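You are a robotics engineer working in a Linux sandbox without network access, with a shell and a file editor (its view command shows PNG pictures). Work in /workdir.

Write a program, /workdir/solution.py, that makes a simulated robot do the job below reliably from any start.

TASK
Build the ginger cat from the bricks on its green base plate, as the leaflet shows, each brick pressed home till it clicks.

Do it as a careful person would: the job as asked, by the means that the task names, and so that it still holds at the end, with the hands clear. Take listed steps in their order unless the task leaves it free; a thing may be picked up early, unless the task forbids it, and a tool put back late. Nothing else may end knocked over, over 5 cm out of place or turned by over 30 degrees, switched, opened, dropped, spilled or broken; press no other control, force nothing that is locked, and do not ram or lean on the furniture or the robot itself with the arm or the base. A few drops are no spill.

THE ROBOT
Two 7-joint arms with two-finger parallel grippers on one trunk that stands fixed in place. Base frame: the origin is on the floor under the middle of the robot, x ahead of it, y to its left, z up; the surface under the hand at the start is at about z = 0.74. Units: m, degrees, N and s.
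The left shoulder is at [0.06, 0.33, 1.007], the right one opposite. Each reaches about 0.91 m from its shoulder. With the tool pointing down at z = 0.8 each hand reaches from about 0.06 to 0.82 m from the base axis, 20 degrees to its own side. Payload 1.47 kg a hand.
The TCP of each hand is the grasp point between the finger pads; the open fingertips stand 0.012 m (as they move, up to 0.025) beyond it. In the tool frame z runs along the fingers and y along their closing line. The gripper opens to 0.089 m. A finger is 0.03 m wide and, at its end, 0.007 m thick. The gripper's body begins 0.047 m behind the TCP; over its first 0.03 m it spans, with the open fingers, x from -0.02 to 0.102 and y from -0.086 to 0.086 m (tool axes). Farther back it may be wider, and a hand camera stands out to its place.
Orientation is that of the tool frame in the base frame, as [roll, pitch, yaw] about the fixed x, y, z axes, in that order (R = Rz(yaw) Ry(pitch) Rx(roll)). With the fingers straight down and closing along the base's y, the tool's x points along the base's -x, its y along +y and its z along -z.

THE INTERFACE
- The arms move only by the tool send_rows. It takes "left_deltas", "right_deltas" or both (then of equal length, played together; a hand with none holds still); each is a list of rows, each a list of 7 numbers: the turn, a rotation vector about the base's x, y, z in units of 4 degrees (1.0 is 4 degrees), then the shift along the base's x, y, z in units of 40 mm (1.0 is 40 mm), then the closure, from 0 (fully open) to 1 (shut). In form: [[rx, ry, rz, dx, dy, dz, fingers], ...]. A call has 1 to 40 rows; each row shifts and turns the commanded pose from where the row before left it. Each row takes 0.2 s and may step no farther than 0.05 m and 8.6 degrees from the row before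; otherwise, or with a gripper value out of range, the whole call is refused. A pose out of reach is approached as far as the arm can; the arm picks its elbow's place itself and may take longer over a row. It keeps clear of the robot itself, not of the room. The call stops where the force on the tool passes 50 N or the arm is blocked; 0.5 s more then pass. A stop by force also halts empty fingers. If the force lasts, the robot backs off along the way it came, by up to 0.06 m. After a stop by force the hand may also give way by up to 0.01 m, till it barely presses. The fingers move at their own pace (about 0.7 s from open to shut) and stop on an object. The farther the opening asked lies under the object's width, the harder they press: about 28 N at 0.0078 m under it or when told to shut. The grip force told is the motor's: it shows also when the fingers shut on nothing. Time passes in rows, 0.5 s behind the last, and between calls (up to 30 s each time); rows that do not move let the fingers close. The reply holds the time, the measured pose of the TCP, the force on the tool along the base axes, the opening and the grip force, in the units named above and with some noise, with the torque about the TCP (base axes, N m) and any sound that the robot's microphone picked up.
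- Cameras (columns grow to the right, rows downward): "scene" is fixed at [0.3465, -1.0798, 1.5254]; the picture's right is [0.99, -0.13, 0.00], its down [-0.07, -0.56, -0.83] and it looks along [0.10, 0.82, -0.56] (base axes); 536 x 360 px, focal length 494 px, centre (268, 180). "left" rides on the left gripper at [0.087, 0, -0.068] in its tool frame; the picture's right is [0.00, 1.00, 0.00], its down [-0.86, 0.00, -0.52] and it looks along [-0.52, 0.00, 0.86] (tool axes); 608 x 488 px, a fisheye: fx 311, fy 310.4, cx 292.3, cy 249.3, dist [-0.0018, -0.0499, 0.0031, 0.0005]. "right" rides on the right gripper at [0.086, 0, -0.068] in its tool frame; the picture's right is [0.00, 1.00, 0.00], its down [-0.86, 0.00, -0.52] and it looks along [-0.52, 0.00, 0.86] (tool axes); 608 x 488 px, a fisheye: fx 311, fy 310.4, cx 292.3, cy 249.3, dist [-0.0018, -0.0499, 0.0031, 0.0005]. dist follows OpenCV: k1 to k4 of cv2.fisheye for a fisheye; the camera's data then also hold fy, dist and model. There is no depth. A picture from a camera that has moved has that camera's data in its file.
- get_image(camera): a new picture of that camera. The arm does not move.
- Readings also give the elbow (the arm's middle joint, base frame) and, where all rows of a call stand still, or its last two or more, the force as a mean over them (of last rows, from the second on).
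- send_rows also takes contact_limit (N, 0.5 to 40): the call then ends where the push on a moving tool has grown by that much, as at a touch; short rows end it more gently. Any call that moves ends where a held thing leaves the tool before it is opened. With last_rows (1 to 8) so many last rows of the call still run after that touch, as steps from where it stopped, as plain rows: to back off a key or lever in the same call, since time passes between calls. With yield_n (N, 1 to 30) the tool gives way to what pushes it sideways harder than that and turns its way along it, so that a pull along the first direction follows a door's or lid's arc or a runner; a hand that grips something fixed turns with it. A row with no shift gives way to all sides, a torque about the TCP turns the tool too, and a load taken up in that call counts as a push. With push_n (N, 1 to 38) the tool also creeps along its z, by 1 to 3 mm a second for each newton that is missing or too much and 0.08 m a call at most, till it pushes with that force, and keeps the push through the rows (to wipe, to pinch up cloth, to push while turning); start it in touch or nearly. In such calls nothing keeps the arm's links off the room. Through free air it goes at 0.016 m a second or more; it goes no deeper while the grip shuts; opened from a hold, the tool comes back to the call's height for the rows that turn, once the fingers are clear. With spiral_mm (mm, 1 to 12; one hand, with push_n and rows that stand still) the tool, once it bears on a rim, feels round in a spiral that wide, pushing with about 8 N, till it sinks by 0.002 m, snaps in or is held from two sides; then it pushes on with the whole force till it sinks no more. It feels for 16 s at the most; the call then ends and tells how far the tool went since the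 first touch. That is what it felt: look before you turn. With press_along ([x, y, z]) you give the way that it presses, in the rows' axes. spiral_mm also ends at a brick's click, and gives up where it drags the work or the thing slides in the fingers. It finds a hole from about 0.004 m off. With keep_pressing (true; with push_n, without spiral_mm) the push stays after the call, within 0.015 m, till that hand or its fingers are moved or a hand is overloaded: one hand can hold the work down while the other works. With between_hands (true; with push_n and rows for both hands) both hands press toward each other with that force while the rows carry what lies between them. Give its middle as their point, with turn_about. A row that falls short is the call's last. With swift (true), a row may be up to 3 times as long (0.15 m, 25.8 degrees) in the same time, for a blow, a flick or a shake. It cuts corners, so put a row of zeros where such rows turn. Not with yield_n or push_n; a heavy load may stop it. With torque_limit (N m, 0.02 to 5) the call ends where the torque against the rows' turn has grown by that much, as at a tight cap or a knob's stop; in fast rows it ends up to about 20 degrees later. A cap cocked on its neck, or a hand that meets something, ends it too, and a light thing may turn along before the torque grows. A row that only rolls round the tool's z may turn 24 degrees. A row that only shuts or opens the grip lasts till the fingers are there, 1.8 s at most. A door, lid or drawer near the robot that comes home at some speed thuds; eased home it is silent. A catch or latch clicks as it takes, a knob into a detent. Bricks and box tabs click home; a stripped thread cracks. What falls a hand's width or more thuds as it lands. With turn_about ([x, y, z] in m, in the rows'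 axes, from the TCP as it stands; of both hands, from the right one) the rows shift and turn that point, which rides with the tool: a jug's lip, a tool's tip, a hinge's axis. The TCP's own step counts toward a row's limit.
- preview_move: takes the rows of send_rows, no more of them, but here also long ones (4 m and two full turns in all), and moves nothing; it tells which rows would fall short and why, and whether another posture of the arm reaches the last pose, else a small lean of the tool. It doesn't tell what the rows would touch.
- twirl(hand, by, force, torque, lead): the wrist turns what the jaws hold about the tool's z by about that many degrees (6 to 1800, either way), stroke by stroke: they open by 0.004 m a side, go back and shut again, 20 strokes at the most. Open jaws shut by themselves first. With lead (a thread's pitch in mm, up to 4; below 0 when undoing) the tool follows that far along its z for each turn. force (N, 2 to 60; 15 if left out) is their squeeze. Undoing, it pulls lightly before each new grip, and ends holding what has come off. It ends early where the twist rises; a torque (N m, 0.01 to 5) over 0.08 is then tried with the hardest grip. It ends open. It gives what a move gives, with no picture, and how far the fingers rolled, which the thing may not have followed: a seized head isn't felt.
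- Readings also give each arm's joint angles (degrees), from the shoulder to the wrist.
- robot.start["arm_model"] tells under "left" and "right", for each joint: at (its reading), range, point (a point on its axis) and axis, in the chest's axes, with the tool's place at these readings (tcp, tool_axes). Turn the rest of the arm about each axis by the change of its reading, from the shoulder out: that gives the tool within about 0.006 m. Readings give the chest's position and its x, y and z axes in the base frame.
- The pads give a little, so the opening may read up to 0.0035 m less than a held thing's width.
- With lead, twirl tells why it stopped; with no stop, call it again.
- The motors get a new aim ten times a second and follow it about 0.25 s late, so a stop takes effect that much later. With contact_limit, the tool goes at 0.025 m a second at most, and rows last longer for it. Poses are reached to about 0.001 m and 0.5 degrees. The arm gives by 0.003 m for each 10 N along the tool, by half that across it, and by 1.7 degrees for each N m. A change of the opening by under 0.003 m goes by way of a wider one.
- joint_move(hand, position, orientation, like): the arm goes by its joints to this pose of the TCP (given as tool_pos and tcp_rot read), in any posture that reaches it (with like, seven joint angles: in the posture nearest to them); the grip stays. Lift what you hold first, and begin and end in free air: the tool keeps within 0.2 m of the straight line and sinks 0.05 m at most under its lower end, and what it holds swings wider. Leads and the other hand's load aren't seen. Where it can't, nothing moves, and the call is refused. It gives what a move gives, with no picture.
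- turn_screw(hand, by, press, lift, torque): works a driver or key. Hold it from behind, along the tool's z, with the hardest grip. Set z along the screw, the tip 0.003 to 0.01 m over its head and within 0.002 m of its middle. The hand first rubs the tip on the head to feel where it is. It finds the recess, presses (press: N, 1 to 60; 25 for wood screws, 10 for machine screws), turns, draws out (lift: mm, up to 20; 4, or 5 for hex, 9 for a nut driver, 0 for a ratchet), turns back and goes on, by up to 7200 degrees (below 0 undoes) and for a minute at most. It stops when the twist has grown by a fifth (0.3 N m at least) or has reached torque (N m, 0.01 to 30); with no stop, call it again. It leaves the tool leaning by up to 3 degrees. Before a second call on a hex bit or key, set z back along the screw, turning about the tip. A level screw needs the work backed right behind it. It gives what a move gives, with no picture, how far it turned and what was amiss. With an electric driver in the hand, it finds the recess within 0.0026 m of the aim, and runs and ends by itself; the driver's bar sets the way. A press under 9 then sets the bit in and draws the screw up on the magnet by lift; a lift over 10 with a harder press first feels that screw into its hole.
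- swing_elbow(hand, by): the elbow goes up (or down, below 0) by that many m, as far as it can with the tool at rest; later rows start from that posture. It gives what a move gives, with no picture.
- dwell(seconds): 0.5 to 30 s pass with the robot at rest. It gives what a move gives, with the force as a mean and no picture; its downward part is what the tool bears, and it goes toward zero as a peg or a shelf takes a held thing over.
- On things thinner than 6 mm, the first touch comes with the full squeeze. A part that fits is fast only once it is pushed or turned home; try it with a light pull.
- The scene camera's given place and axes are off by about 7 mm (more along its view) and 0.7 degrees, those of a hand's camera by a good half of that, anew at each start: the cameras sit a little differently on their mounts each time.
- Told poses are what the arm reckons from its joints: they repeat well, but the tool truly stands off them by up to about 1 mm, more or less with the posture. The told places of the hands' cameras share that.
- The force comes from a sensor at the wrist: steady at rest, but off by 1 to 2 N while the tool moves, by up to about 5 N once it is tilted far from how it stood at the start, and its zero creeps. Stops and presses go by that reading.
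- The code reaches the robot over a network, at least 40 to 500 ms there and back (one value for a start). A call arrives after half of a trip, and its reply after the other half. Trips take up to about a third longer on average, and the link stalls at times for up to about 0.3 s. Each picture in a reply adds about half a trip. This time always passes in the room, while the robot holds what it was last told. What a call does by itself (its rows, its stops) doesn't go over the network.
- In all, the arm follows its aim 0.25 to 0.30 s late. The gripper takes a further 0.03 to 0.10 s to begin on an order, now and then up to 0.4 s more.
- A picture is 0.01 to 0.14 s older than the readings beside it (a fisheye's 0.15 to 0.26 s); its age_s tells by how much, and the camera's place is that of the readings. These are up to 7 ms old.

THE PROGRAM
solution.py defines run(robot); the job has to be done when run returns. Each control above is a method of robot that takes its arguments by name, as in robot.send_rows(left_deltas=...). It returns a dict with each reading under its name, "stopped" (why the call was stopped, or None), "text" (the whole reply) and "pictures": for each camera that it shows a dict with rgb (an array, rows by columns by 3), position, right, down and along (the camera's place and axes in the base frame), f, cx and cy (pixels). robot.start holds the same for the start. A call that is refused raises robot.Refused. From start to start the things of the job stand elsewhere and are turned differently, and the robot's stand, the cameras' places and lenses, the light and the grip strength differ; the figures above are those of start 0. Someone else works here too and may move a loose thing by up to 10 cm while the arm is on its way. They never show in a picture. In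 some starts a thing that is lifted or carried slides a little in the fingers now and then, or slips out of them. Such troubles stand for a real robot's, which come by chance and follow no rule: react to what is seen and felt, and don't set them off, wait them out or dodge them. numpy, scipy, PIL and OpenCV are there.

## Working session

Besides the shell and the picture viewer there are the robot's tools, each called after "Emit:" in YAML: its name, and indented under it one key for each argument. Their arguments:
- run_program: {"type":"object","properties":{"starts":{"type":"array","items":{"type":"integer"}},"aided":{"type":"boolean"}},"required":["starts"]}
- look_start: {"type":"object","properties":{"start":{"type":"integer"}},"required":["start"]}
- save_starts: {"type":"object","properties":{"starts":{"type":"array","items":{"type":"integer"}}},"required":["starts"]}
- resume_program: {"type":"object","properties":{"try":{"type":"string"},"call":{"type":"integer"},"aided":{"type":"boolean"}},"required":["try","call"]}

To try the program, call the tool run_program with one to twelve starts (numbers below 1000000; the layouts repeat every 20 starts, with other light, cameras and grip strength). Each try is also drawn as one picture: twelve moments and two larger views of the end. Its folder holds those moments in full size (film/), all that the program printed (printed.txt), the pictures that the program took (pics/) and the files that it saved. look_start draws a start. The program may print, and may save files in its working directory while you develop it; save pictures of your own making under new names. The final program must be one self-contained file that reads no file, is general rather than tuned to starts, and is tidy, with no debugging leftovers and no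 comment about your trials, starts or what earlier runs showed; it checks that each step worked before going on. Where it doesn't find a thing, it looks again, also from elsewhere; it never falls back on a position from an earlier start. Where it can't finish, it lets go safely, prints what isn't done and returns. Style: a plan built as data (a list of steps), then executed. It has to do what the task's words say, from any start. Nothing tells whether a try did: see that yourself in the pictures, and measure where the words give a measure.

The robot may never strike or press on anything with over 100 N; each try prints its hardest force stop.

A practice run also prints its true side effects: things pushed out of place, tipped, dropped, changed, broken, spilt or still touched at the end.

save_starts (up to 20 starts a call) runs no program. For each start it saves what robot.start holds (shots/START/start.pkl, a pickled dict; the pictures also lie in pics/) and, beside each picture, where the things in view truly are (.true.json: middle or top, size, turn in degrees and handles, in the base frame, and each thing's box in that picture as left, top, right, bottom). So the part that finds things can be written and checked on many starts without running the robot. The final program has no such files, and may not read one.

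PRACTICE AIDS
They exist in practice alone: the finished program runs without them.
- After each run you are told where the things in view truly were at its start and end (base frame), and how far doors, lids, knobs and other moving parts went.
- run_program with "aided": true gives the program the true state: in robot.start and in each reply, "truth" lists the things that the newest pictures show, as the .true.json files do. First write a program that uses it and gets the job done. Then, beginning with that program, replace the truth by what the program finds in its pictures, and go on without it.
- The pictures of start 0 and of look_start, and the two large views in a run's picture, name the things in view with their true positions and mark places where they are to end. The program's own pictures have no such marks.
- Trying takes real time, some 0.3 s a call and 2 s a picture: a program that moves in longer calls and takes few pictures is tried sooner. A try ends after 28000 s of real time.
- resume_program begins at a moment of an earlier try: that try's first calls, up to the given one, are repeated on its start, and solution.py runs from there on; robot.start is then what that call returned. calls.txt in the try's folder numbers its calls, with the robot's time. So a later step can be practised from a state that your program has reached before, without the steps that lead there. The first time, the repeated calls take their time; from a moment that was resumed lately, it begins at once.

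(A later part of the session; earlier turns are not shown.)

```bash
cd /workdir; cat dev/p3_arm.py; cat dev/build.py; cat dev/ed.py; cat dev/util.py
```

```text
# ---------------------------------------------------------------------------------------------------- the arms

DOWN = pose(turn=(0, 180, 0))
WRIST, REACH = 0.247, 0.708
OPEN, AJAR, SHUT = 0.0, 0.48, 1.0

# Boxes in the tool's frame round the hand with its fingers ajar: finger, its root, linkage, body, camera.
HAND = np.array([((-0.015, 0.016, -0.25), (0.015, 0.0305, 0.0245)), ((-0.016, 0.016, -0.25), (0.016, 0.038, 0.005)),
                 ((-0.02, 0, -0.25), (0.02, 0.066, -0.015)), ((-0.04, 0, -0.25), (0.04, 0.06, -0.047)),
                 ((0, 0, -0.25), (0.115, 0.025, -0.047))])


class Mishap(Exception):
    """Something went wrong that a fresh look and another try may mend."""


def hand_pose(place, heading):
    """The tool pointing down, its camera looking along the heading."""
    return upright(*place, heading) @ DOWN


def clearance(tool, points):
    """Least distance from the hand to the points."""
    points = apply(inv(tool), points[norm(points[:, :2] - tool[:2, 3], axis=1) < 0.2])
    points[:, 1] = abs(points[:, 1])
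    outside = np.maximum(np.maximum(HAND[:, :1] - points, points - HAND[:, 1:]), 0)
    return norm(outside, axis=2).min(initial=0.1)


class Arm:
    """One arm with its readings and its camera.

    aim: the pose that it was last told; brick: what it holds; held, mount: that brick's pose and the camera's, in the
    tool's frame.
    """

    def __init__(self, robot, side):
        self.robot, self.side, self.reply = robot, side, robot.start
        self.sign = 1 if side == "left" else -1
        self.shoulder = np.add(robot.start["chest position"], robot.start["arm_model"][side]["point"][0])
        self.rest = hand_pose((0.35, 0.47 * self.sign, 1.0), 90 * self.sign)
        camera = robot.start["pictures"][side]
        axes = Rotation.from_matrix(np.array([camera[axis] for axis in ("right", "down", "along")]).T)
        self.mount = inv(self.tool) @ pose(camera["position"], axes.as_rotvec(degrees=True))
        self.closure, self.aim = OPEN, self.tool
        self.brick, self.held, self.clicks = None, None, 0

    def read(self, name):
        return np.array(self.reply[f"{self.side}_{name}"])

    @property
    def tool(self):
        turn = Rotation.from_euler("xyz", self.read("tcp_rot"), degrees=True)
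        return pose(self.read("tool_pos"), turn.as_rotvec(degrees=True))

    def look(self):
        picture = self.robot.get_image(camera=self.side)["pictures"][self.side]
        keep(self, picture)  # DEV
        return View(picture, self.tool, float(self.read("opening")), self.mount)

    def wrist(self, tool):
        """From the shoulder to the wrist."""
        return tool[:3, 3] - WRIST * tool[:3, 2] - self.shoulder

    def twist(self, tool):
        """The hand's turn against the arm. The last joint's range runs from about 0 to 340."""
        return 165 + wrap(self.sign * (bearing(tool[:3, 1]) - 90 - bearing(self.wrist(tool))) - 165)

    def strain(self, tool):
        """A cost that grows toward the limits of reach and twist and is infinite beyond them."""
        stretch, spare = norm(self.wrist(tool)), 168 - abs(self.twist(tool) - 172)
        if stretch > REACH or spare < 0:
            return np.inf
        return 2 * stretch + (max(stretch - 0.65, 0) / 0.03) ** 2 + (max(35 - spare, 0) / 18) ** 2

    def drawn_in(self, tool):
        """The pose, shifted level toward the shoulder if it is out of reach."""
        wrist = self.wrist(tool)
        excess = norm(wrist[:2]) - np.sqrt(REACH ** 2 - wrist[2] ** 2)
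        return pose(-max(excess, 0) * unit(wrist * (1, 1, 0))) @ tool

    def give(self):
        """The arm's compliance at the tool in m/N: a push from below also drives the hand outward."""
        wrist = self.wrist(self.tool)
        square, axes = wrist[:2] @ wrist[:2], upright(0, 0, 0, bearing(wrist))[:3, :3]
        return axes @ np.array([[0.65, 0, 0.3], [0, 4 * square, 0], [0.3, 0, 0.3 + 1.2 * square]]) @ axes.T / 1000

    def path(self, a, b, stride=0.04, swing=8):
        """Poses from a to b on a straight line, turning the way that the wrist allows."""
        yaw = wrap(bearing(self.wrist(b)) - bearing(self.wrist(a))) + self.sign * (self.twist(b) - self.twist(a))
        lean = turn_of(upright(0, 0, 0, -yaw) @ b @ inv(a))
        shift = (b - a)[:3, 3]
        count = int(max(norm(shift) / stride, (abs(yaw) + norm(lean)) / swing)) + 1
        return [upright(*(a[:3, 3] + t * shift), t * yaw) @ pose(turn=t * lean) @ pose(turn=turn_of(a))
                for t in np.arange(1, count + 1) / count]

    def rows(self, goals, stride, swing):
        poses = [self.aim]
        for goal in goals:
            poses += self.path(poses[-1], goal, stride, swing)
        return [[*map(float, turn_of(b @ inv(a)) / 4), *map(float, (b - a)[:3, 3] / 0.04), self.closure]
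                for a, b in zip(poses, poses[1:])]

    def send(self, goals, stride, rest, **options):
        """Go through the goals, then stand still for some rows; whether the arm got through without a stop."""
        rows = self.rows(goals, stride, 8) + [[0, 0, 0, 0, 0, 0, self.closure]] * rest
        for first in range(0, len(rows), 40):
            self.reply = self.robot.send_rows(**{f"{self.side}_deltas": rows[first:first + 40]}, **options)
            self.clicks += sum(line.count("click") for line in self.reply["text"].splitlines() if line.startswith("heard"))
            heard(self)  # DEV
            if self.reply["stopped"]:
                self.aim = self.tool
                return False
        self.aim = [self.aim, *goals][-1]
        return True

    @property
    def crooked(self):
        """Whether the elbow has wandered far from its place above the arm."""
        return abs(self.read("joint angles")[2]) > 30

    def raise_elbow(self):
        trace("elbow", self.side, self.read("joint angles").round(), self.read("tool_pos"))  # DEV
        with suppress(self.robot.Refused):
            self.reply = self.robot.swing_elbow(hand=self.side, by=0.2)
            heard(self); trace("   ->", self.read("joint angles").round(), (self.tool - self.aim)[:3, 3] * 1000, self.reply["clock"])  # DEV
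            self.send([], 0, 2)

    def unwind(self):
        """At the place of rest, take the plain posture again."""
        angles = Rotation.from_matrix(self.rest[:3, :3]).as_euler("xyz", degrees=True)
        trace("unwind", self.side, self.read("joint angles").round())  # DEV
        with suppress(self.robot.Refused):
            self.reply = self.robot.joint_move(hand=self.side, position=self.rest[:3, 3].tolist(),
                                               orientation=angles.tolist(), like=[-29, -35, 0, 140, 0, 75, -120])
            self.aim = self.tool
            heard(self); trace("   ->", self.read("joint angles").round())  # DEV

    def trim(self, share):
        """Keep the aim true to the readings: by this share of a small gap, and by all that a gap is larger."""
        gap = np.r_[(self.tool - self.aim)[:3, 3], turn_of(self.tool @ inv(self.aim))]
        usual = np.repeat([0.0008, 0.4], 3)
        if (abs(gap) > usual).any(): trace("   gap", gap[:3] * 1000, gap[3:])  # DEV
        gap -= (1 - share) * np.clip(gap, -usual, usual)
        self.aim = pose(self.aim[:3, 3] + gap[:3], gap[3:]) @ pose(turn=turn_of(self.aim))

    def reaches(self, goals):
        try:
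            reply = self.robot.preview_move(**{f"{self.side}_deltas": self.rows(goals, 0.3, 45)})
        except self.robot.Refused:
            return False
        if "every row is in reach" not in reply["text"]: trace("preview", [l for l in reply["text"].splitlines() if "short" in l][:1])  # DEV
        return "every row is in reach" in reply["text"]

    def move(self, *goals, stride=0.04, rest=1):
        """Move through free air."""
        for _ in range(2):
            if not self.send(goals, stride, rest):
                raise Mishap(f"the {self.side} arm was stopped: {self.reply['stopped']}")
            if self.brick and self.read("opening") < 0.004:
                raise Mishap("the brick slipped out of the fingers")
            self.trim(0)
            goals = goals[-1:]
            if norm((self.tool - goals[0])[:3, 3]) < 0.002:
                return
        if norm((self.tool - goals[0])[:3, 3]) > 0.01:
            raise Mishap(f"the {self.side} arm fell short")

    def edge_down(self, goal, depth):
        """Go down a little, and sideways by as many whole millimetres as the tool is read to be off the goal."""
        error = (goal - self.tool)[:2, 3]
        self.send([pose((*np.round(0.95 * error, 3), -depth)) @ self.aim], 0.002, 2)

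    def feel(self, goal, force):
        """Go slowly toward the goal; whether the hand touched something on the way."""
        return not self.send([goal], 0.003, 2, contact_limit=force)

    def bear(self, load, unloaded):
        """Shift the aim of a hand that rests on something so that it bears this load straight down."""
        change = (load * EZ - (self.read("contact_force") - unloaded)) * (0.4, 0.4, 1)
        self.send([pose(-self.give() @ change) @ self.aim], 0.002, 2)

    def grip(self, closure):
        self.closure = closure
        self.send([], 0, 2)
"""build.py [final] | build.py resume RUN CALL | build.py extra.py"""
import sys,glob,pickle
src="\n\n".join(open(f).read().rstrip("\n")+"\n" for f in sorted(glob.glob('/workdir/dev/p[0-9]_*.py')))
args=sys.argv[1:]
if 'final' in args: src="".join(l for l in src.splitlines(True) if not l.rstrip().endswith('# DEV'))
else:
    src+=open('/workdir/dev/devtail.py').read()
    if args[:1]==['resume']:
        S=pickle.load(open(f'/workdir/runs/{args[1]}/states.pkl','rb'))
        src+=f'''
def _survey(self):
    s = pickle.loads({S[int(args[2])]!r})
    def brick(d):
        if d is None: return None
        b = Brick.__new__(Brick); vars(b).update(d, body=SHAPES[d["shape"]]); return b
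    vars(self.table).update(s["table"], built=PLAN[:s["table"]["built"]], bricks=[brick(d) for d in s["table"]["bricks"]])
    for a, d in zip(self.arms, s["arms"]): vars(a).update(d, brick=brick(d["brick"]))
    NCALL[0] = {int(args[2])}
Job.survey = _survey
'''
        args=args[3:]
    for f in args: src+=open(f).read()
compile(src,'solution.py','exec');open('/workdir/solution.py','w').write(src);print(len(src.splitlines()),'lines')
def sub(f,a,b):
    s=open(f).read();assert s.count(a)==1,(s.count(a),a);open(f,'w').write(s.replace(a,b))
def between(f,a,b,new):
    s=open(f).read();i=s.index(a);j=s.index(b,i+1) if b else len(s);open(f,'w').write(s[:i]+new+s[j:])
import sys,glob,pickle,time
sys.path.insert(0,'/workdir/dev')
for f in sorted(glob.glob('/workdir/dev/p[0-9]_*.py')): exec(compile(open(f).read(),f,'exec'))
def toolpose(read,h):
    return pose(read[h+'_tool_pos'],Rotation.from_euler('xyz',read[h+'_tcp_rot'],degrees=True).as_rotvec(degrees=True))
def mkview(l,mount=None):
    h=l['hand']; return View(l['pic'],toolpose(l['read'],h),l['read'][h+'_opening'],l.get('mount',np.eye(4)) if mount is None else mount)
def load(run):
    L=pickle.load(open(f'/workdir/runs/{run}/log.pkl','rb'))
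    for l in L:
        if l['pic']['rgb'].ndim<3: l['pic']['rgb']=cv2.imdecode(l['pic']['rgb'],1)
    if run.startswith('008'):
        Ms=pickle.load(open('/workdir/dev/mounts.pkl','rb'))[int(run[9:])][0]
        for l in L:
            p=l['pic']; l.update(plate=None,built=0,mount=inv(toolpose(l['read'],l['hand']))@pose(p['position'],Rotation.from_matrix(np.array([p[k] for k in ('right','down','along')]).T).as_rotvec(degrees=True))@Ms[l['hand']])
    if 'mount' in L[0] and norm(L[0]['mount'][:3,3])<.02:
        import os
        f=f'/workdir/runs/{run}/mounts.pkl'
        if not os.path.exists(f):
            out={}
            for h in ('left','right'):
                ls=[l for l in L if l['hand']==h and norm(l['mount'][:3,3])==0][-7:]; p=ls[0]['pic']
                M=inv(toolpose(ls[0]['read'],h))@pose(p['position'],Rotation.from_matrix(np.array([p[k] for k in ('right','down','along')]).T).as_rotvec(degrees=True))
                S=[(v,Table().note_plate(v,rough=True)) for v in (mkview(l,M) for l in ls)]; S=[s for s in S if s[1] is not None]
                S=[(v,p if p[:3,0]@S[0][1][:3,0]>0 else p@upright(0,0,0,180)) for v,p in S]
                out[h]=fit_mount(M,*zip(*S))[0]
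            pickle.dump(out,open(f,'wb'))
        out=pickle.load(open(f,'rb'))
        for l in L: l['mount']=out[l['hand']]
    return L
def trace(*a):
    if VERB: print(*a)
VERB=0
def draw(view,sets,box=None,z=3):
    im=cv2.resize(view.rgb[...,::-1],None,fx=z,fy=z,interpolation=cv2.INTER_CUBIC)
    for k,(edges,place) in enumerate(sets):
        for p in view.project(apply(place,edges[:,0])):
            cv2.circle(im,tuple(np.round(((p+.5)*z-.5)*16).astype(int).tolist()),16 if z>1.5 else 8,[(255,0,255),(255,255,0),(255,0,0)][k%3],-1,cv2.LINE_AA,4)
    if box is not None:
        im=cv2.copyMakeBorder(im,200*z,200*z,200*z,200*z,cv2.BORDER_CONSTANT)
        x0,y0,x1,y1=[(int(b)+200)*z for b in box]; im=im[y0:y1,x0:x1].copy()
    return im
def around(view,p,r):
    u,v=view.project(p).astype(int); return (u-r,v-r,u+r,v+r)
def tile(I,n,name='/workdir/m.png'):
    I=list(I)
    while len(I)%n: I.append(0*I[0])
    cv2.imwrite(name,np.vstack([np.hstack(I[i:i+n]) for i in range(0,len(I),n)]))
NAMES={'two-by-two brick':'2x2','two-by-four':'2x4','two-by-six':'2x6','one-by-two':'1x2','building plate':'flat','sloped':'slope','round':'round'}
def kind(t):
    c=t['name'].split()[0]; c='lime' if c=='light' else c
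    return c,([v for k,v in NAMES.items() if k in t['name']] or ['plate'])[-1]
def tpose(t): return upright(*t['centre'][:2],t['foot_top_z'][0],t['yaw']+(90 if 'one-by' in t['name'] else 0))
np.set_printoptions(suppress=True,precision=3,linewidth=170)
```

```bash
cd /workdir; head -c 29000 dev/p4_job.py
```

```text
# ---------------------------------------------------------------------------------------------------- what is known

def name_of(step):
    return f"{step.colour} {step.shape} of panel {step.panel}"


def seat_of(step):
    """The pose of a step's brick in the plate's frame."""
    return upright(step.along * PITCH, 0, FLAT + step.height, step.turn)


def parts_of(steps):
    return [(PLATE, ALONE)] + [(SHAPES[step.shape], seat_of(step)) for step in steps]


class Table:
    """What the pictures have shown: the plate (its x toward the cat's head), the leaflet and the loose bricks."""

    def __init__(self):
        self.plate = self.leaflet = None
        self.built, self.bricks, self.ground = [], [], []

    @property
    def top(self):
        """The height of the highest stud."""
        return TABLE + STUD_HEIGHT + max([BRICK] + [m[2, 3] + shape.height for shape, m in parts_of(self.built)])

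    def model(self, steps):
        return [] if self.plate is None else [(shape, self.plate @ m) for shape, m in parts_of(steps)]

    def obstacles(self, steps, without=None):
        """Points on everything that stands on the table once these steps are built."""
        things = self.model(steps) + [(brick.body, brick.place) for brick in self.bricks if brick is not without]
        points = [apply(m, shape.edges[::2, 0]) for shape, m in things] + [np.zeros((0, 3))]
        return np.concatenate(points + ([] if self.leaflet is None else [apply(self.leaflet, LEAFLET.points)]))

    def lacks(self, steps):
        return Counter((step.colour, step.shape) for step in steps) - Counter(brick.kind for brick in self.bricks)

    def note_plate(self, view, others=(), rough=False):
        """The pose of the plate in this view, or None: it is sought where it was, then wherever there is green."""
        parts = parts_of(self.built)
        fits = [] if self.plate is None else [fit_model(view, parts, self.plate, others, rough)]
        if rough or not fits or fits[0][1] < 0.4:
            guess = guess_plate(view)
            if guess is not None:
                guesses = turned(guess, (0, 180))
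                if self.plate is not None:
                    guesses.sort(key=lambda g: -g[:3, 0] @ self.plate[:3, 0])
                fits.append(fit_model(view, parts, guesses[0], others, rough))
        place, quality = max(fits, key=lambda fit: fit[1], default=(None, 0))
        trace("plate", [f[1] for f in fits], None if place is None else (place[:3, 3] * 1000, yaw_of(place), turn_of(upright(0, 0, 0, -yaw_of(place)) @ place)[:2]))  # DEV
        if quality < CONVINCING:
            return None
        self.plate = upright(*place[:2, 3], TABLE, yaw_of(place))
        return place

    def note_bricks(self, view, others=()):
        """Bring the loose bricks up to date with what this view shows."""
        solids = self.model(self.built) + list(others)

        def in_sight(brick):
            return not any(shape.hides(m, view.eye, brick.corners).mean() > 0.2 for shape, m in solids[1:])

        def plain(brick):
            sight = view.eye - brick.middle
            return view.shows(brick.corners).all() and norm(sight[:2]) < 0.8 * sight[2] and in_sight(brick)

        seen = list(filter(in_sight, find_bricks(view, solids + ([] if self.leaflet is None else [(LEAFLET, self.leaflet)]))))
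        for old in list(self.bricks):
            rivals = [new for new in seen if new.overlaps(old)]
            if not rivals and not plain(old):
                continue
            if rivals and all(new.distance > 0.22 and new.score < old.score for new in rivals):
                seen = [new for new in seen if new not in rivals]
            else:
                if not rivals or rivals[0].kind != old.kind: trace("dropped from the map", old.kind, old.middle, [r.kind for r in rivals])  # DEV
                self.bricks.remove(old)
        self.bricks += seen
        self.ground += [brick.middle[:2] for brick in seen if brick.agreement > 0.4]

    def free_spots(self, radius):
        """Spots between the places where bricks were seen, with their room beyond the radius, well off the plate."""
        spots = grid(*(np.arange(low, high, 0.02) for low, high in WORK_AREA.T))
        hull = cv2.convexHull(np.array(self.ground + [self.plate[:2, 3]], np.float32))
        spots = spots[[cv2.pointPolygonTest(hull, tuple(map(float, spot)), True) > 0.02 for spot in spots]]
        points, cat = self.obstacles([])[::3, :2], apply(self.plate, grid(spread(0.064, 0.01), [0], [0]))[:, :2]
        room = [min(norm(points - spot, axis=1).min(), norm(cat - spot, axis=1).min() - 0.06) - radius for spot in spots]
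        return [(spot, free) for spot, free in zip(spots, room) if free > 0.008]


# ---------------------------------------------------------------------------------------------------- the job

# A way to fetch a brick: grip is the tool's pose in the frame of the brick turned by spin; roll leans the hand
# sideways while it picks; goal is the tool's pose at the seat, or None if the brick first goes to a better place.
Way = namedtuple("Way", "cost arm brick spin grip roll goal")
# What bearing down did: how far the hand sank under load, whether it clicked, and where the load bore (base frame).
Push = namedtuple("Push", "sink clicked contact")
LOOK, CLOSE, RELAY = 0.055, 0.0095, 4
SURVEY = [(0.47, -0.03, 90), (0.47, 0.17, 90), (0.47, 0.37, 90)]
FURTHER = [(0.45, 0.53, 90), (0.28, 0.45, 100), (0.28, 0.2, 100), (0.28, 0.0, 100), (0.6, 0.05, 30), (0.63, 0.3, 50)]


def grips_for(step):
    """(cost, grip) for a step's brick: across the cat's width, the fingers clear of its neighbour and its seat."""
    body = SHAPES[step.shape]
    for heading in (0, 180):
        for pitch in (0, 8, -8, 16, -16):
            dip = 0.015 * np.sin(np.radians(abs(pitch)))
            height = dip + (0.0065 if step.height == 0 else 0.2 * body.height)
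            along = -np.cos(np.radians(step.turn)) * step.beside * (0.018 + dip - body.half[0])
            if height < body.height - 0.002:
                yield (pitch / 8) ** 2, pose((along, 0, height), (0, pitch, 0)) @ hand_pose((0, 0, finger_reach(0.032)), heading)


def pick_pose(brick, spin, grip, roll):
    lean = pose((0, 0, 0.02), (roll, 0, 0)) @ pose((0, 0, -0.02))
    return raised(brick.place @ upright(0, 0, 0, spin) @ grip @ lean, 0.016 * np.sin(np.radians(abs(roll))))


def cost_of(arm, tool, obstacles):
    strain = arm.strain(tool)
    if strain == np.inf:
        return strain
    room = clearance(tool, obstacles)
    return strain + (max(0.012 - room, 0) / 0.005) ** 2 if room > 0.0015 else np.inf


class Job:
    def __init__(self, robot):
        self.robot, self.table = robot, Table()
        self.arms = [Arm(robot, "right"), Arm(robot, "left")]

    # ------------------------------------------------ moving

    def route(self, arm, start, goal):
        """Up, across at the lowest height that keeps the hand clear, and down to the goal."""
        obstacles = self.table.obstacles(self.table.built)[::2]
        lowest = max(start[2, 3], goal[2, 3], self.table.top + 0.044)
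        for z in np.arange(lowest, max(lowest, 1.06) + 0.01, 0.02):
            up, over = (arm.drawn_in(raised(end, z - end[2, 3])) for end in (start, goal))
            if all(clearance(tool, obstacles) > 0.01 for tool in arm.path(up, over, 0.02, 10)):
                break
        return [up, over, goal]

    def park(self, arm):
        if norm((arm.tool - arm.rest)[:3, 3]) > 0.02:
            arm.move(*self.route(arm, arm.tool, arm.rest))
        if arm.crooked:
            arm.unwind()

    def make_way(self, arm):
        for other in self.arms:
            if other is not arm:
                self.park(other)

    def travel(self, arm, goal):
        self.make_way(arm)
        arm.move(*self.route(arm, arm.aim, goal), rest=2)
        if arm.crooked:
            arm.raise_elbow()
        arm.trim(0.12)

    def look_from(self, arm, place, heading):
        """A view from near this pose: within reach, and raised if the hand would touch something there."""
        tool = arm.drawn_in(hand_pose((*place[:2], max(place[2], self.table.top + 0.07)), heading))
        obstacles = self.table.obstacles(self.table.built)
        while clearance(tool, obstacles) < 0.025:
            tool = arm.drawn_in(raised(tool, 0.02))
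        self.travel(arm, tool)
        return arm.look()

    def views(self, spots, arms):
        for arm in arms:
            for x, y, heading in spots:
                yield arm, self.look_from(arm, (x, arm.sign * y, 0.94), arm.sign * heading)

    # ------------------------------------------------ looking

    def survey(self):
        """Find the leaflet and the plate, calibrate both cameras and map the bricks."""
        table = self.table
        for arm in self.arms:
            arm.move(arm.rest)
            arm.unwind()
        views = list(self.views(SURVEY, self.arms))
        table.leaflet = find_leaflet([view for _, view in views if abs(view.tool[1, 3]) < 0.25])
        sightings = {arm: [] for arm in self.arms}
        for arm, view in views:
            place = table.note_plate(view, rough=True)
            if place is not None:
                sightings[arm].append((view, place))
        if table.plate is None:
            self.find_plate(self.arms, rough=True)
        for arm in reversed(self.arms):
            self.calibrate(arm, sightings[arm])
        table.plate = min(turned(table.plate, (0, 180)),
                          key=lambda plate: min(norm(apply(plate, 0.05 * EX) - arm.shoulder) for arm in self.arms))
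        for arm, view in views:
            view.camera = view.tool @ arm.mount
            table.note_bricks(view)
        trace("survey", len(table.bricks), "lacks", dict(table.lacks(PLAN)))  # DEV
        self.find_bricks(PLAN)

    def calibrate(self, arm, sightings):
        """Measure how the camera sits on the hand, from views of the plate that must agree with each other."""
        table = self.table
        for _ in range(4):
            for twist, aside in ((40, 0.04), (100, -0.04), (170, 0.04), (240, -0.04)):
                middle = table.plate[:3, 3]
                if twist > 120 and norm((middle - arm.shoulder)[:2]) > REACH + 0.03:
                    continue
                heading = bearing(middle - arm.shoulder) + arm.sign * twist
                view = self.look_from(arm, apply(upright(*middle, heading), (0.03, aside, 0.15)), heading)
                place = table.note_plate(view, rough=True)
                if place is not None:
                    sightings.append((view, place))
            if len(sightings) < 2:
                self.find_plate([arm], rough=True)
                continue
            mount, plate, misfit = fit_mount(arm.mount, *zip(*sightings))
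            trace("mount", arm.side, len(sightings), mount[:3, 3] * 1000, turn_of(mount), misfit)  # DEV
            if misfit < 1.2:
                arm.mount, table.plate = mount, plate
                return
            sightings = []
        raise Mishap(f"the {arm.side} camera could not be calibrated")

    def find_plate(self, arms, rough=False):
        for arm, view in self.views(SURVEY + FURTHER, arms):
            if self.table.note_plate(view, self.in_hand(arm), rough) is not None:
                return
        raise Mishap("the base plate was not found")

    def find_bricks(self, steps):
        """Look from further places till the bricks of these steps are known."""
        views = chain(self.views(FURTHER, self.arms), self.views(SURVEY, self.arms))
        while self.table.lacks(steps):
            _, view = next(views, (None, None))
            if view is None:
                return
            self.table.note_plate(view)
            self.table.note_bricks(view)

    @staticmethod
    def in_hand(arm):
        return [(arm.brick.body, arm.tool @ arm.held)] if arm.brick else []

    # ------------------------------------------------ fetching

    def ways(self, brick, step, built, rolls=(0, 7, -7, 13, -13)):
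        """The ways to fetch this brick for a step while those steps are built, best first."""
        obstacles = self.table.obstacles(built, brick)
        obstacles = obstacles[norm(obstacles[:, :2] - brick.middle[:2], axis=1) < 0.2]
        leaflet = np.zeros((0, 3)) if self.table.leaflet is None else apply(self.table.leaflet, LEAFLET.points)
        seat, ways = self.table.plate @ seat_of(step), []
        options = [(arm, grip, cost, cost_of(arm, seat @ grip, leaflet)) for arm in self.arms for cost, grip in grips_for(step)]
        easiest = min(grip_cost + seat_cost for _, _, grip_cost, seat_cost in options)
        for arm, grip, grip_cost, seat_cost in options:
            for spin, roll in grid(range(0, 360, brick.body.symmetry), rolls):
                cost = grip_cost + (roll / 5) ** 2 + cost_of(arm, pick_pose(brick, spin, grip, roll), obstacles)
                ways += [Way(cost + seat_cost, arm, brick, spin, grip, roll, seat @ grip),
                         Way(cost + easiest + RELAY, arm, brick, spin, grip, roll, None)]
        return sorted((way for way in ways if way.cost < np.inf), key=lambda way: way.cost)

    def choose(self, ways):
        """The first of the ways that the arm can follow to its end."""
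        for way in ways[:20]:
            arm, pick = way.arm, pick_pose(*way[2:6])
            self.make_way(None if arm.crooked else arm)
            goals = self.route(arm, arm.tool, pick) + ([] if way.goal is None else self.route(arm, pick, way.goal))
            if arm.reaches(goals):
                trace("way", way.cost, arm.side, way.brick.kind, way.brick.middle, "twist", arm.twist(pick), None if way.goal is None else arm.twist(way.goal), "lean", np.degrees(np.arcsin(way.grip[0, 2])), way.roll)  # DEV
                return way
        raise Mishap("no hand can get at the brick")

    def pick(self, way):
        """Look at the brick from close by, grip it and lift it."""
        arm, table = way.arm, self.table
        arm.closure = AJAR
        planned = pick_pose(*way[2:6])
        self.travel(arm, arm.drawn_in(raised(planned, LOOK)))
        if way.brick in table.bricks:
            table.bricks.remove(way.brick)
        table.note_bricks(arm.look())
        brick = next((b for b in table.bricks if b.kind == way.brick.kind and norm(b.middle - way.brick.middle) < 0.008), None)
        if brick is None:
            raise Mishap("the brick is not where it was seen")
        tool = min((pick_pose(brick, spin, way.grip, way.roll) for spin in range(0, 360, brick.body.symmetry)),
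                   key=lambda tool: norm(turn_of(tool @ inv(planned))))
        trace("close-up", (brick.middle - way.brick.middle) * 1000, turn_of(tool @ inv(planned))[2], brick.agreement, "room", clearance(tool, table.obstacles(table.built, brick)))  # DEV
        if norm(turn_of(tool @ inv(planned))) > 10 or clearance(tool, table.obstacles(table.built, brick)) < 0.001:
            raise Mishap("the brick cannot be gripped as planned")
        arm.move(raised(tool, 0.03), stride=0.02)
        if arm.feel(tool, 6):
            raise Mishap("the fingers met something beside the brick")
        arm.grip(SHUT)
        trace("gripped", arm.read("opening"), arm.read("gripper_force"), arm.read("contact_force"), (inv(tool) @ arm.tool)[:3, 3] * 1000, turn_of(inv(tool) @ arm.tool))  # DEV
        if abs(arm.read("opening") - 2 * brick.body.half[1]) > 0.003:
            arm.grip(AJAR)
            raise Mishap("the fingers did not close on the brick's sides")
        off = inv(arm.tool) @ tool
        arm.brick, arm.held = brick, pose(off[:3, 3] * (1, 0, 1), turn_of(off) * EY) @ inv(way.grip)
        table.bricks.remove(brick)
        self.note_held(arm, arm.look(), lifted=False)
        arm.move(arm.drawn_in(raised(tool, 0.03)), stride=0.015)

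    def put_down(self, arm, step):
        """Set the held brick on a free spot from which it is easy to fetch for this step."""
        table, brick = self.table, arm.brick
        obstacles, options = table.obstacles(PLAN), []

        def promise(entry):
            spot, room = entry
            return min(room, 0.035) - 0.3 * max(max(norm(spot - a.shoulder[:2]) for a in self.arms) - 0.6, 0)

        for spot, _ in sorted(table.free_spots(norm(brick.body.half)), key=promise)[:-13:-3]:
            for yaw in range(0, 360, 45):
                brick.place = upright(*spot, TABLE, yaw)
                cost = cost_of(arm, brick.place @ inv(arm.held), obstacles)
                if cost < np.inf:
                    onward = min([way.cost for way in self.ways(brick, step, PLAN, [0])] + [100])
                    options.append((cost + onward, brick.place))
        for _, place in sorted(options, key=lambda option: option[0]):
            tool = place @ inv(arm.held)
            if not arm.reaches(self.route(arm, arm.tool, tool)):
                continue
            self.travel(arm, arm.drawn_in(raised(tool, LOOK)))
            view = arm.look()
            self.note_held(arm, view)
            table.note_bricks(view, self.in_hand(arm))
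            brick.place = place
            if brick.gap(table.obstacles(table.built)).min() < 0.006:
                continue
            trace("put down", arm.side, brick.kind, place[:2, 3], yaw_of(place))  # DEV
            tool = place @ inv(arm.held)
            arm.move(raised(tool, 0.03), stride=0.02)
            arm.feel(raised(tool, -0.002), 4)
            self.let_go(arm)
            table.bricks.append(brick)
            return
        raise Mishap("there is no free spot for the brick")

    def let_go(self, arm):
        arm.brick = None
        arm.grip(AJAR)
        arm.move(arm.drawn_in(raised(arm.tool, 0.035)), stride=0.012, rest=2)

    def make_room(self):
        """Move the bricks away that no hand could get at beside the finished cat."""
        for step in PLAN[len(self.table.built) + 1:]:
            for brick in [brick for brick in self.table.bricks if brick.kind == (step.colour, step.shape)]:
                if brick in self.table.bricks and norm(brick.middle - self.table.plate[:3, 3]) < 0.2:
                    now, later = self.ways(brick, step, self.table.built), self.ways(brick, step, PLAN)
                    if now and (not later or later[0].cost > now[0].cost + RELAY):
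                        way = self.choose([way for way in now if way.goal is None])
                        self.pick(way)
                        self.put_down(way.arm, step)

    def fetch(self, step):
        """Get the step's brick into a hand that can build it in; returns that arm."""
        for _ in range(3):
            self.find_bricks([step])
            bricks = [brick for brick in self.table.bricks if brick.kind == (step.colour, step.shape)]
            if not bricks:
                raise Mishap("no such brick was found")
            way = self.choose(sorted((way for brick in bricks for way in self.ways(brick, step, self.table.built)),
                                     key=lambda way: way.cost))
            self.pick(way)
            if way.goal is not None:
                return way.arm
            self.put_down(way.arm, step)
        raise Mishap("the brick could not be brought to the plate")

    # ------------------------------------------------ building

    @staticmethod
    def note_held(arm, view, lifted=True):
        """Measure how the brick sits in the fingers; whether the view shows it clearly."""
        held, quality = fit_held(view, arm.brick.shape, arm.held, lifted)
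        if quality > CONVINCING:
            arm.held = held
        return quality > CONVINCING

    def measure_seat(self, arm, step, view):
        """The pose of the step's seat, or None; the held brick is measured in the same picture."""
        if not self.note_held(arm, view):
            raise Mishap("the brick sits askew in the fingers")
        plate = self.table.note_plate(view, self.in_hand(arm))
        return None if plate is None else level(plate @ seat_of(step))

    def over(self, arm, step, seat, height, gap=0.002):
        """The tool's pose that holds the brick at a height over its seat, a gap away from its neighbour."""
        return pose(height * EZ - step.beside * gap * self.table.plate[:3, 0]) @ seat @ inv(arm.held)

    def line_up(self, arm, step):
        """Bring the held brick close over its seat; returns the seat's pose."""
        def stays(seat, before):
            return seat is not None and norm((seat - before)[:3, 3]) < 0.006 and norm(turn_of(seat @ inv(before))) < 5

        for _ in range(5):
            expected = self.table.plate @ seat_of(step)
            high = self.table.top + 0.012 - expected[2, 3]
            self.travel(arm, self.over(arm, step, expected, high))
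            first = self.measure_seat(arm, step, arm.look())
            if first is None:
                self.find_plate([arm])
            if not stays(first, expected):
                continue
            arm.move(self.over(arm, step, first, high - 0.004), stride=0.005, rest=0)
            if not arm.feel(self.over(arm, step, first, CLOSE), 5):
                seat = self.measure_seat(arm, step, arm.look())
                if stays(seat, first):
                    return seat
        raise Mishap("the brick could not be lined up with its seat")

    @staticmethod
    def bear_down(arm, most, depth):
        """From close above, go down by a depth and press ever harder till it sinks and clicks; then ease off."""
        unloaded, untwisted, top = arm.read("contact_force"), arm.read("moment"), arm.tool[2, 3]
        arm.send([raised(arm.aim, -depth)], 0.0012, 2)
        state(arm, unloaded, untwisted, "touch")  # DEV
        loaded, clicked = [], False
        for load in (3, *np.linspace(7, most, 4), most):
            if (arm.read("contact_force") - unloaded)[2] > 1.5:
                loaded.append(arm.tool[2, 3])
            clicks = arm.clicks
            arm.bear(load, unloaded)
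            state(arm, unloaded, untwisted, load)  # DEV
            clicked = arm.clicks > clicks and top - arm.tool[2, 3] > depth + 0.001
            if clicked:
                break
        force, moment = arm.read("contact_force") - unloaded, arm.read("moment") - untwisted
        contact = arm.tool[:3, 3] + (np.cross(EZ, moment) - 0.028 * force) / max(force[2], 5)
        sink = (loaded + [arm.tool[2, 3]])[0] - arm.tool[2, 3]
        arm.bear(1, unloaded)
        state(arm, unloaded, untwisted, "eased")  # DEV
        return Push(sink, clicked, contact)

    def press(self, arm, step, seat):
        """Lower the held brick onto its studs, along its neighbour's side if it has one, and press."""
        goal = self.over(arm, step, seat, 0.0083, -0.0002)
        arm.move(goal, stride=0.002, rest=2)
        arm.dev = seat, arm.held; state(arm, 0, 0, "hover")  # DEV
        for _ in range(2):
            arm.edge_down(goal, 0.001)
            state(arm, 0, 0, "edge")  # DEV
        if norm((arm.tool - goal)[:2, 3]) > 0.0015 or norm(turn_of(inv(goal) @ arm.tool)) > 1.2:
            raise Mishap("the arm does not reach the seat")
        return self.bear_down(arm, 2.5 * max(step.studs, 4) + 10, 0.003)

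    def sticks(self, arm, view, lift):
        """Whether the plate has come up with the held brick."""
        lying, lifted = (fit_model(view, parts_of(self.table.built), raised(self.table.plate, z), self.in_hand(arm))
                         for z in (0, lift))
        trace("sticks?", lying[1], lying[0][2, 3] * 1000, lifted[1], lifted[0][2, 3] * 1000, arm.read("contact_force"))  # DEV
        return lifted[1] > max(lying[1] - 0.02, CONVINCING) and lifted[0][2, 3] > TABLE + 0.002

    def set_on(self, arm, step):
        """Get the held brick onto its studs; whether it clicked.

        A brick that misses rests on the studs with the wall that is too far in, so the next aim is toward that wall.
        """
        seat, aside = self.line_up(arm, step), np.zeros(3)
        for _ in range(7):
            push = self.press(arm, step, seat @ pose(aside))
            trace("push", push.sink * 1000, push.clicked, apply(inv(arm.tool @ arm.held), push.contact)[:2] * 1000, "aside", aside[:2] * 1000)  # DEV
            if push.clicked or push.sink > 0.0015:
                return push.clicked
            contact = apply(inv(arm.tool @ arm.held), push.contact) * (1, 1, 0) - step.hold * PITCH * EX
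            aside += 0.0006 * contact / max(norm(contact), 0.005)
            rested = arm.aim
            arm.move(raised(rested, 0.006), stride=0.002, rest=2)
            view = arm.look()
            if self.sticks(arm, view, 0.0055):
                arm.send([rested], 0.002, 1)
                return False
            before, seat = seat, self.measure_seat(arm, step, view)
            if seat is None or norm((seat - before)[:3, 3]) > 0.004:
                seat = self.line_up(arm, step)
        raise Mishap("the brick did not go onto its studs")

    def thumb(self, arm, step):
        """Press on top of a brick that is on its studs with the tips of the shut fingers; whether it clicked."""
        body, heading, clicked = SHAPES[step.shape], bearing(arm.tool[:3, 1]) - 90, False
        for along in (-2, 2) if step.studs > 4 else (step.hold,):
            seat = self.table.plate @ seat_of(step)
            spot = apply(seat, (along * PITCH, 0, body.height + STUD_HEIGHT + finger_reach(0)))
            tool = hand_pose(spot, heading)
            if step.beside:
                tool = pose(-(0.016 - body.half[0] + along * PITCH) * self.table.plate[:3, 0]) @ tool
            arm.move(raised(tool, 0.012), stride=0.01)
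            arm.grip(SHUT)
            arm.move(raised(tool, 0.006), stride=0.003, rest=2)
            arm.dev = seat, inv(tool) @ seat; trace("thumb")  # DEV
            clicked |= self.bear_down(arm, 24, 0.003).clicked
            arm.move(raised(tool, 0.012), stride=0.005)
        arm.grip(AJAR)
        return clicked

    def add(self, step):
        """Fetch the step's brick and press it home."""
        arm = self.fetch(step)
        clicked = self.set_on(arm, step)
        d = inv(self.measure_seat(arm, step, arm.look())) @ arm.tool @ arm.held; trace("seated?", arm.side, "cam+x" if (inv(arm.held)[0, 0] > 0) else "cam-x", d[:3, 3] * 1000, turn_of(d), clicked)  # DEV
        self.table.built.append(step)
        self.let_go(arm)
        self.table.note_plate(arm.look())
        if not (clicked or self.thumb(arm, step)):
            print(f"{name_of(step)}: no click was heard")

    def build(self):
        self.survey()
        for step in PLAN:
            for tries_left in reversed(range(6)):
                try:
                    trace("==", name_of(step))  # DEV
                    for arm in self.arms:
                        if arm.brick and arm.read("opening") < 0.004:
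                            arm.brick = None
                        if arm.brick:
                            self.put_down(arm, step)
                    if step.height == 2 * BRICK:
                        self.make_room()
                    if step not in self.table.built:
                        self.add(step)
                    break
                except Mishap as mishap:
                    print(f"{name_of(step)}: {mishap}")
                    if not tries_left:
                        raise


def run(robot):
    job = Job(robot)
    try:
        job.build()
    except (Mishap, robot.Refused) as trouble:
        print("Stopped:", trouble)
        print("Not done:", ", ".join(name_of(step) for step in PLAN if step not in job.table.built))
    job.make_way(None)
```

```bash
cd /workdir; tail -c +29001 dev/p4_job.py
```

```text
(no output)
```

```bash
cd /workdir; cat dev/devtail.py; cat dev/sumr.py; cat dev/presses.py; cat dev/colutil.py; cat dev/col1.py; cat dev/mkcol.py; ls runs; ls runs/013*100*
```

```text
import pickle, time, traceback
LOG, T0 = [], time.time()
def _f(v):
    if isinstance(v, (float, np.floating)) or (isinstance(v, np.ndarray) and v.ndim == 0): return f"{float(v):.3g}"
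    if isinstance(v, np.ndarray): return "[" + " ".join(f"{x:.3f}" if abs(v).max() < 1.0 and v.size == 3 and v[2] > .7 and v[0] > .1 else f"{x:.2f}" for x in v.ravel()) + "]"
    if isinstance(v, (list, tuple)): return "(" + " ".join(map(_f, v)) + ")"
    return str(v)
def trace(*a):
    if a[0] == "==": snapshot()
    with open("trace.txt", "a") as f: print(f"{NCALL[0]}/{len(LOG) - 1}", *map(_f, a), file=f)
NCALL, JOB = [0], []
def keep(arm, picture):
    t = JOB[0].table
    pic = dict(picture); pic["rgb"] = cv2.imencode(".png", picture["rgb"])[1]
    LOG.append(dict(tag="", hand=arm.side, pic=pic, read={k: v for k, v in arm.reply.items() if k not in ("pictures", "truth")}, mount=arm.mount,
                    held=arm.held, shape=arm.brick and arm.brick.shape, plate=t.plate, leaflet=t.leaflet, built=len(t.built), bricks=[(b.kind, b.place) for b in t.bricks], call=NCALL[0]))
def heard(arm):
    extra = [l[:150] for l in arm.reply["text"].splitlines() if not l.startswith(("left", "right", "chest", "clock"))]
    if extra or arm.reply["stopped"]: trace("   !", arm.side, extra, arm.read("tool_pos"), arm.read("contact_force"), arm.read("opening"))
def state(arm, unloaded, untwisted, tag):
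    seat, held = arm.dev
    d = inv(seat) @ arm.tool @ held
    f, m = arm.read("contact_force") - unloaded, arm.read("moment") - untwisted
    c = apply(inv(arm.tool @ held), arm.tool[:3, 3] + (np.cross(EZ, m) - 0.028 * f) / max(f[2], 2))[:2] * 1000
    extra = ("J", arm.read("joint angles").round().astype(int).tolist(), "t", arm.reply["clock"], int(time.time() - T0)) if tag == "hover" else () if tag == "edge" else ("F", f @ seat[:3, :3], "at", c.round().astype(int).tolist())
    trace("     .", tag, d[:3, 3] * 1000, turn_of(d), *extra)
STATES = {}
def snapshot():
    j = JOB[0]; t = j.table
    plain = lambda b: b and {k: v for k, v in vars(b).items() if k != "body"}
    STATES[NCALL[0]] = pickle.dumps(dict(table={**vars(t), "built": len(t.built), "bricks": [plain(b) for b in t.bricks]},
        arms=[{**{k: v for k, v in vars(a).items() if k not in ("robot", "reply")}, "brick": plain(a.brick)} for a in j.arms]))
class Proxy:
    def __init__(self, robot): self._r = robot
    def __getattr__(self, name):
        if name not in ("start", "Refused"): NCALL[0] += 1
        return getattr(self._r, name)
_run, _init = run, Job.__init__
def _i(self, robot): _init(self, robot); JOB.append(self)
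Job.__init__ = _i
def run(robot):
    try: _run(Proxy(robot))
    except Exception: print(traceback.format_exc()[-900:])
    finally:
        pickle.dump(STATES, open("states.pkl", "wb"))
        pickle.dump(LOG, open("log.pkl", "wb"))
        print("built", len(JOB[0].table.built), "calls", NCALL[0], "pics", len(LOG), "real", int(time.time() - T0), "cpu", int(time.process_time()))
import sys,re,glob
for d in sorted(glob.glob(f'/workdir/runs/{sys.argv[1]}*')):
    out=[];cur=None
    for l in open(d+'/trace.txt'):
        w=l.split()
        if w[1]=='==': cur=[w[2][0]+w[3]+':'+w[0].split('/')[0]+' ']; out.append(cur)
        elif cur is None: continue
        elif w[1]=='way': cur.append(w[3][0].upper())
        elif w[1]=='push': cur.append('C' if w[3]=='True' else 's' if float(w[2])>1.5 else 'x')
        elif w[1]=='SLID': cur.append('~')
        elif w[1]=='thumb': cur.append('T')
        elif w[1]=='put': cur.append('P')
        elif w[1]=='unwind': cur.append('u')
        elif w[1]=='elbow': cur.append('e')
        elif 'heard: click' in l: cur.append('!')
        elif 'thud' in l: cur.append('#')
    print(d[-12:],' | '.join(''.join(c) for c in out))
import sys,re,glob
# compact per-press view: z(F) sequence
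def nums(s): return [float(x) for x in s.split()]
def parse(d):
    P=[];name='';click=False
    for l in open(d+'/trace.txt'):
        w=l.split()
        if w[1]=='==': name=w[2][0]+w[3]+w[-1]
        elif 'heard: click' in l: click=True
        elif w[1]=='thumb' or (w[1]=='.' and w[2]=='hover'): P.append(dict(name=name,call=w[0],kind=w[1] if w[1]=='thumb' else 'press',S=[])); click=False
        elif w[1]=='.' and w[2]!='edge':
            g=re.findall(r'[\[(]([^\])]*)[\])]',l); P[-1]['S'].append((w[2],nums(g[0]),nums(g[1]),nums(g[2]),nums(g[3]),click)); click=False
        elif w[1]=='seated?': P[-1]['seated']=' '.join(w[2:-1])
    return P
def show(p):
    S=p['S']
    if not S: return
    m=S[-2]
    print(p['call'],p['name'],p['kind'][0],'xy%.1f,%.1f'%tuple(S[0][1][:2]),' '.join('%.1f/%.0f%s'%(s[1][2],s[3][2],'!'*s[5]) for s in S),'tilt%.1f,%.1f'%tuple(m[2][:2]),'at%d,%d'%tuple(m[4]),p.get('seated',''))
if __name__=='__main__':
    for d in sorted(glob.glob(f'/workdir/runs/{sys.argv[1]}*')):
        print(d[-12:])
        for p in parse(d):
            c=int(p['call'].split('/')[0]); S=p['S']
            if S and eval(sys.argv[2]): show(p)
exec(open('/workdir/dev/util.py').read())
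C=[c for f in sorted(glob.glob('/workdir/dev/col_*.pkl')) for c in pickle.load(open(f,'rb'))]
def revive(c):
    v=View.__new__(View); vars(v).update({k:c[k] for k in ('camera','tool','opening','focal','centre','lens')})
    v.rgb=np.zeros((488,608,3),np.uint8); y,x=c['at']; h,w=c['rgb'].shape[:2]; v.rgb[y:y+h,x:x+w]=c['rgb']
    b=Brick.__new__(Brick); b.shape=c['kind'][1]; b.body=SHAPES[b.shape]; b.place=c['place']; b.distance=norm(v.eye-b.middle)
    return v,b
def sheet(cs,notes=None,n=12):
    I=[]
    for k,c in enumerate(cs):
        h,w=c['rgb'].shape[:2]
        im=cv2.resize(c['rgb'][h//7:-h//7,w//7:-w//7,::-1],(120,120),interpolation=cv2.INTER_CUBIC); cv2.putText(im,c['kind'][0][:3]+' '+(notes[k] if notes else ''),(2,12),0,.45,(255,0,0),1); I.append(im)
    tile(I,n)
exec(open('/workdir/dev/colutil.py').read())
from scipy.optimize import minimize
NAMES_=['white','lime','orange','red','brown']
def tones(v,b):
    ring = b.middle * (1, 1, 0) + [(b.body.half.max() + 0.02) * direction(t) + TABLE * EZ for t in range(0, 360, 10)]
    ring = ring[v.shows(ring) & ~b.body.hides(b.place, v.eye, ring)]
    sm=cv2.GaussianBlur(v.rgb,(0,0),.6)
    around=sample(sm,v.project(ring)[None])[0]
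    cs=b.corners; top=cs[b.body.corners[:,2]>.002]
    T=sm[silhouette(v,top,-1)]; W=sm[silhouette(v,cs,-1)]
    if len(T)<8: T=W
    def band(P,a,b):
        P=P[np.argsort(P.sum(1,dtype=int))]; return P[int(a*len(P)):int(b*len(P))+1].mean(0)
    return dict(td=band(T,0,.15),tl=band(T,.15,.4),tm=band(T,.4,.8),wd=band(W,0,.15),wl=band(W,.15,.4),wm=band(W,.4,.8),ta=band(around,.4,.9))
F=[tones(*revive(c)) for c in C]; y=np.array([NAMES_.index(c['kind'][0]) for c in C])
allowed=np.array([[(n,c['kind'][1]) in KINDS or True for n in NAMES_] for c in C])
grp=np.unique([c['tag'][0] for c in C],return_inverse=True)[1]%6
def train(X,y,lam):
    def f(w):
        W=w.reshape(X.shape[1],5); z=X@W; z-=z.max(1,keepdims=True); p=np.exp(z); p/=p.sum(1,keepdims=True)
        g=p.copy(); g[np.arange(len(y)),y]-=1; R=W.copy(); R[-1]*=.01
        return -np.log(p[np.arange(len(y)),y]+1e-300).sum()+lam*(R*W).sum(),(X.T@g+2*lam*R).ravel()
    return minimize(f,np.zeros(X.shape[1]*5),jac=True,method='L-BFGS-B',options=dict(maxiter=3000)).x.reshape(-1,5)
def test(keys,fn,lam):
    X=np.array([np.r_[fn(np.concatenate([f[k] for k in keys])),1] for f in F]); Z=np.zeros((len(y),5))
    for g in range(6): Z[grp==g]=X[grp==g]@train(X[grp!=g],y[grp!=g],lam)
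    m=Z[np.arange(len(y)),y]-np.where(np.eye(5)[y]>0,-99,Z).max(1)
    print(keys,lam,'wrong',(m<0).sum(),'<-2',(m<-2).sum(),'<2',(m<2).sum(),dict(Counter((NAMES_[a][:3],NAMES_[b][:3]) for a,b in zip(y[m<0],Z.argmax(1)[m<0]))))
    return X,Z,m
if __name__=='__main__':
  for fn,lam in ((lambda x:np.log((x+12)/128),.01),(lambda x:x/64-2,.01)):
    for keys in (['td','tm'],['td','tm','ta'],['wd','wm','ta'],['wd','wl','wm','ta'],['td','tm','wd','ta'],['td','tl','tm','wd','wl','wm','ta']): test(keys,fn,lam)
exec(open('/workdir/dev/util.py').read())
import json,os
def layout(n):
    out={}
    for f in glob.glob(f'/workdir/shots/*/pics/*.true.json'):
        if int(f.split('/')[3])%20==n%20:
            for t in json.load(open(f))['things']:
                if 'brick' in t['name'] or 'building' in t['name']: out[(t['name'],round(t['centre'][0],2),round(t['centre'][1],2))]=t
    return list(out.values())
def crop(v,b,k,tag):
    u,w=v.project(b.middle).astype(int); x0,y0=max(u-130,0),max(w-130,0)
    r=int(norm(v.project(b.corners)-(u,w),axis=1).max()+.03*311/b.distance)+4; x0,y0=max(u-r,0),max(w-r,0)
    return dict(kind=k,tag=tag,place=b.place,camera=v.camera,tool=v.tool,opening=v.opening,focal=v.focal,centre=v.centre,lens=v.lens,at=(y0,x0),rgb=v.rgb[y0:w+r,x0:u+r].copy(),agreement=b.agreement)
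def harvest(v,T,tag,half):
    out=[]
    for t in T:
        k=kind(t); p=tpose(t); p[2,3]=TABLE; body=SHAPES[k[1]]; s=v.eye-p[:3,3]
        if norm(s[:2])>1.45*s[2] or v.shows(apply(p,body.corners)).mean()<.85: continue
        place=search(v,body.edges[::2],turned(p,range(0,body.symmetry,90)),(half,half),.0015)
        b=Brick(v,k[1],refine(v,visible_edges(v,[(body,ALONE)],place),place,(.003,.003,.0003,0,0,5)))
        if b.agreement>.33 and b.studs>.18: out.append(crop(v,b,k,tag))
    return out
for r in sys.argv[1:]:
    f=f'/workdir/dev/col_{r}.pkl'
    if os.path.exists(f): continue
    out=[]
    if r.isdigit():
        s=pickle.load(open(f'/workdir/shots/{r}/start.pkl','rb'))
        for h in ('left','right'):
            p=s['pictures'][h]; t=toolpose(s,h)
            v=View(p,t,.089,inv(t)@pose(p['position'],Rotation.from_matrix(np.array([p[k] for k in ('right','down','along')]).T).as_rotvec(degrees=True)))
            out+=harvest(v,[t for t in json.load(open(f'/workdir/shots/{r}/pics/000_{h}.true.json'))['things'] if 'brick' in t['name'] or 'building' in t['name']],(r,h),.016)
    else:
        L=load(r); n=int(r.split('start')[1]); T=layout(n); last=None
        for i,l in enumerate(L):
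            if l.get('shape'): continue
            v=mkview(l)
            if any(norm(v.eye-e)<.004 for e in (last or [])): continue
            last=(last or [])+[v.eye]
            tt=T if l['plate'] is None or not l['built'] else [t for t in T if not any(s.hides(l['plate']@m,v.eye,apply(tpose(t),SHAPES[kind(t)[1]].corners)).any() for s,m in parts_of(PLAN[:l['built']])[1:])]
            out+=harvest(v,tt,(r,i),.004)
    pickle.dump(out,open(f,'wb')); print(r,len(out),end='; ')
002_start8
003_start8
004_start9
005_start9
006_start9
007_start9
008_start0
008_start1
008_start10
008_start11
008_start14
008_start15
008_start2
008_start3
008_start5
008_start6
009_start16
009_start3
009_start9
010_start108
011_start8
012_start108
013_start100
013_start101
013_start102
013_start103
013_start105
013_start108
013_start109
013_start111
calls.txt
film
film.png
log.pkl
mounts.pkl
pics
printed.txt
solution.py
states.pkl
trace.txt
```

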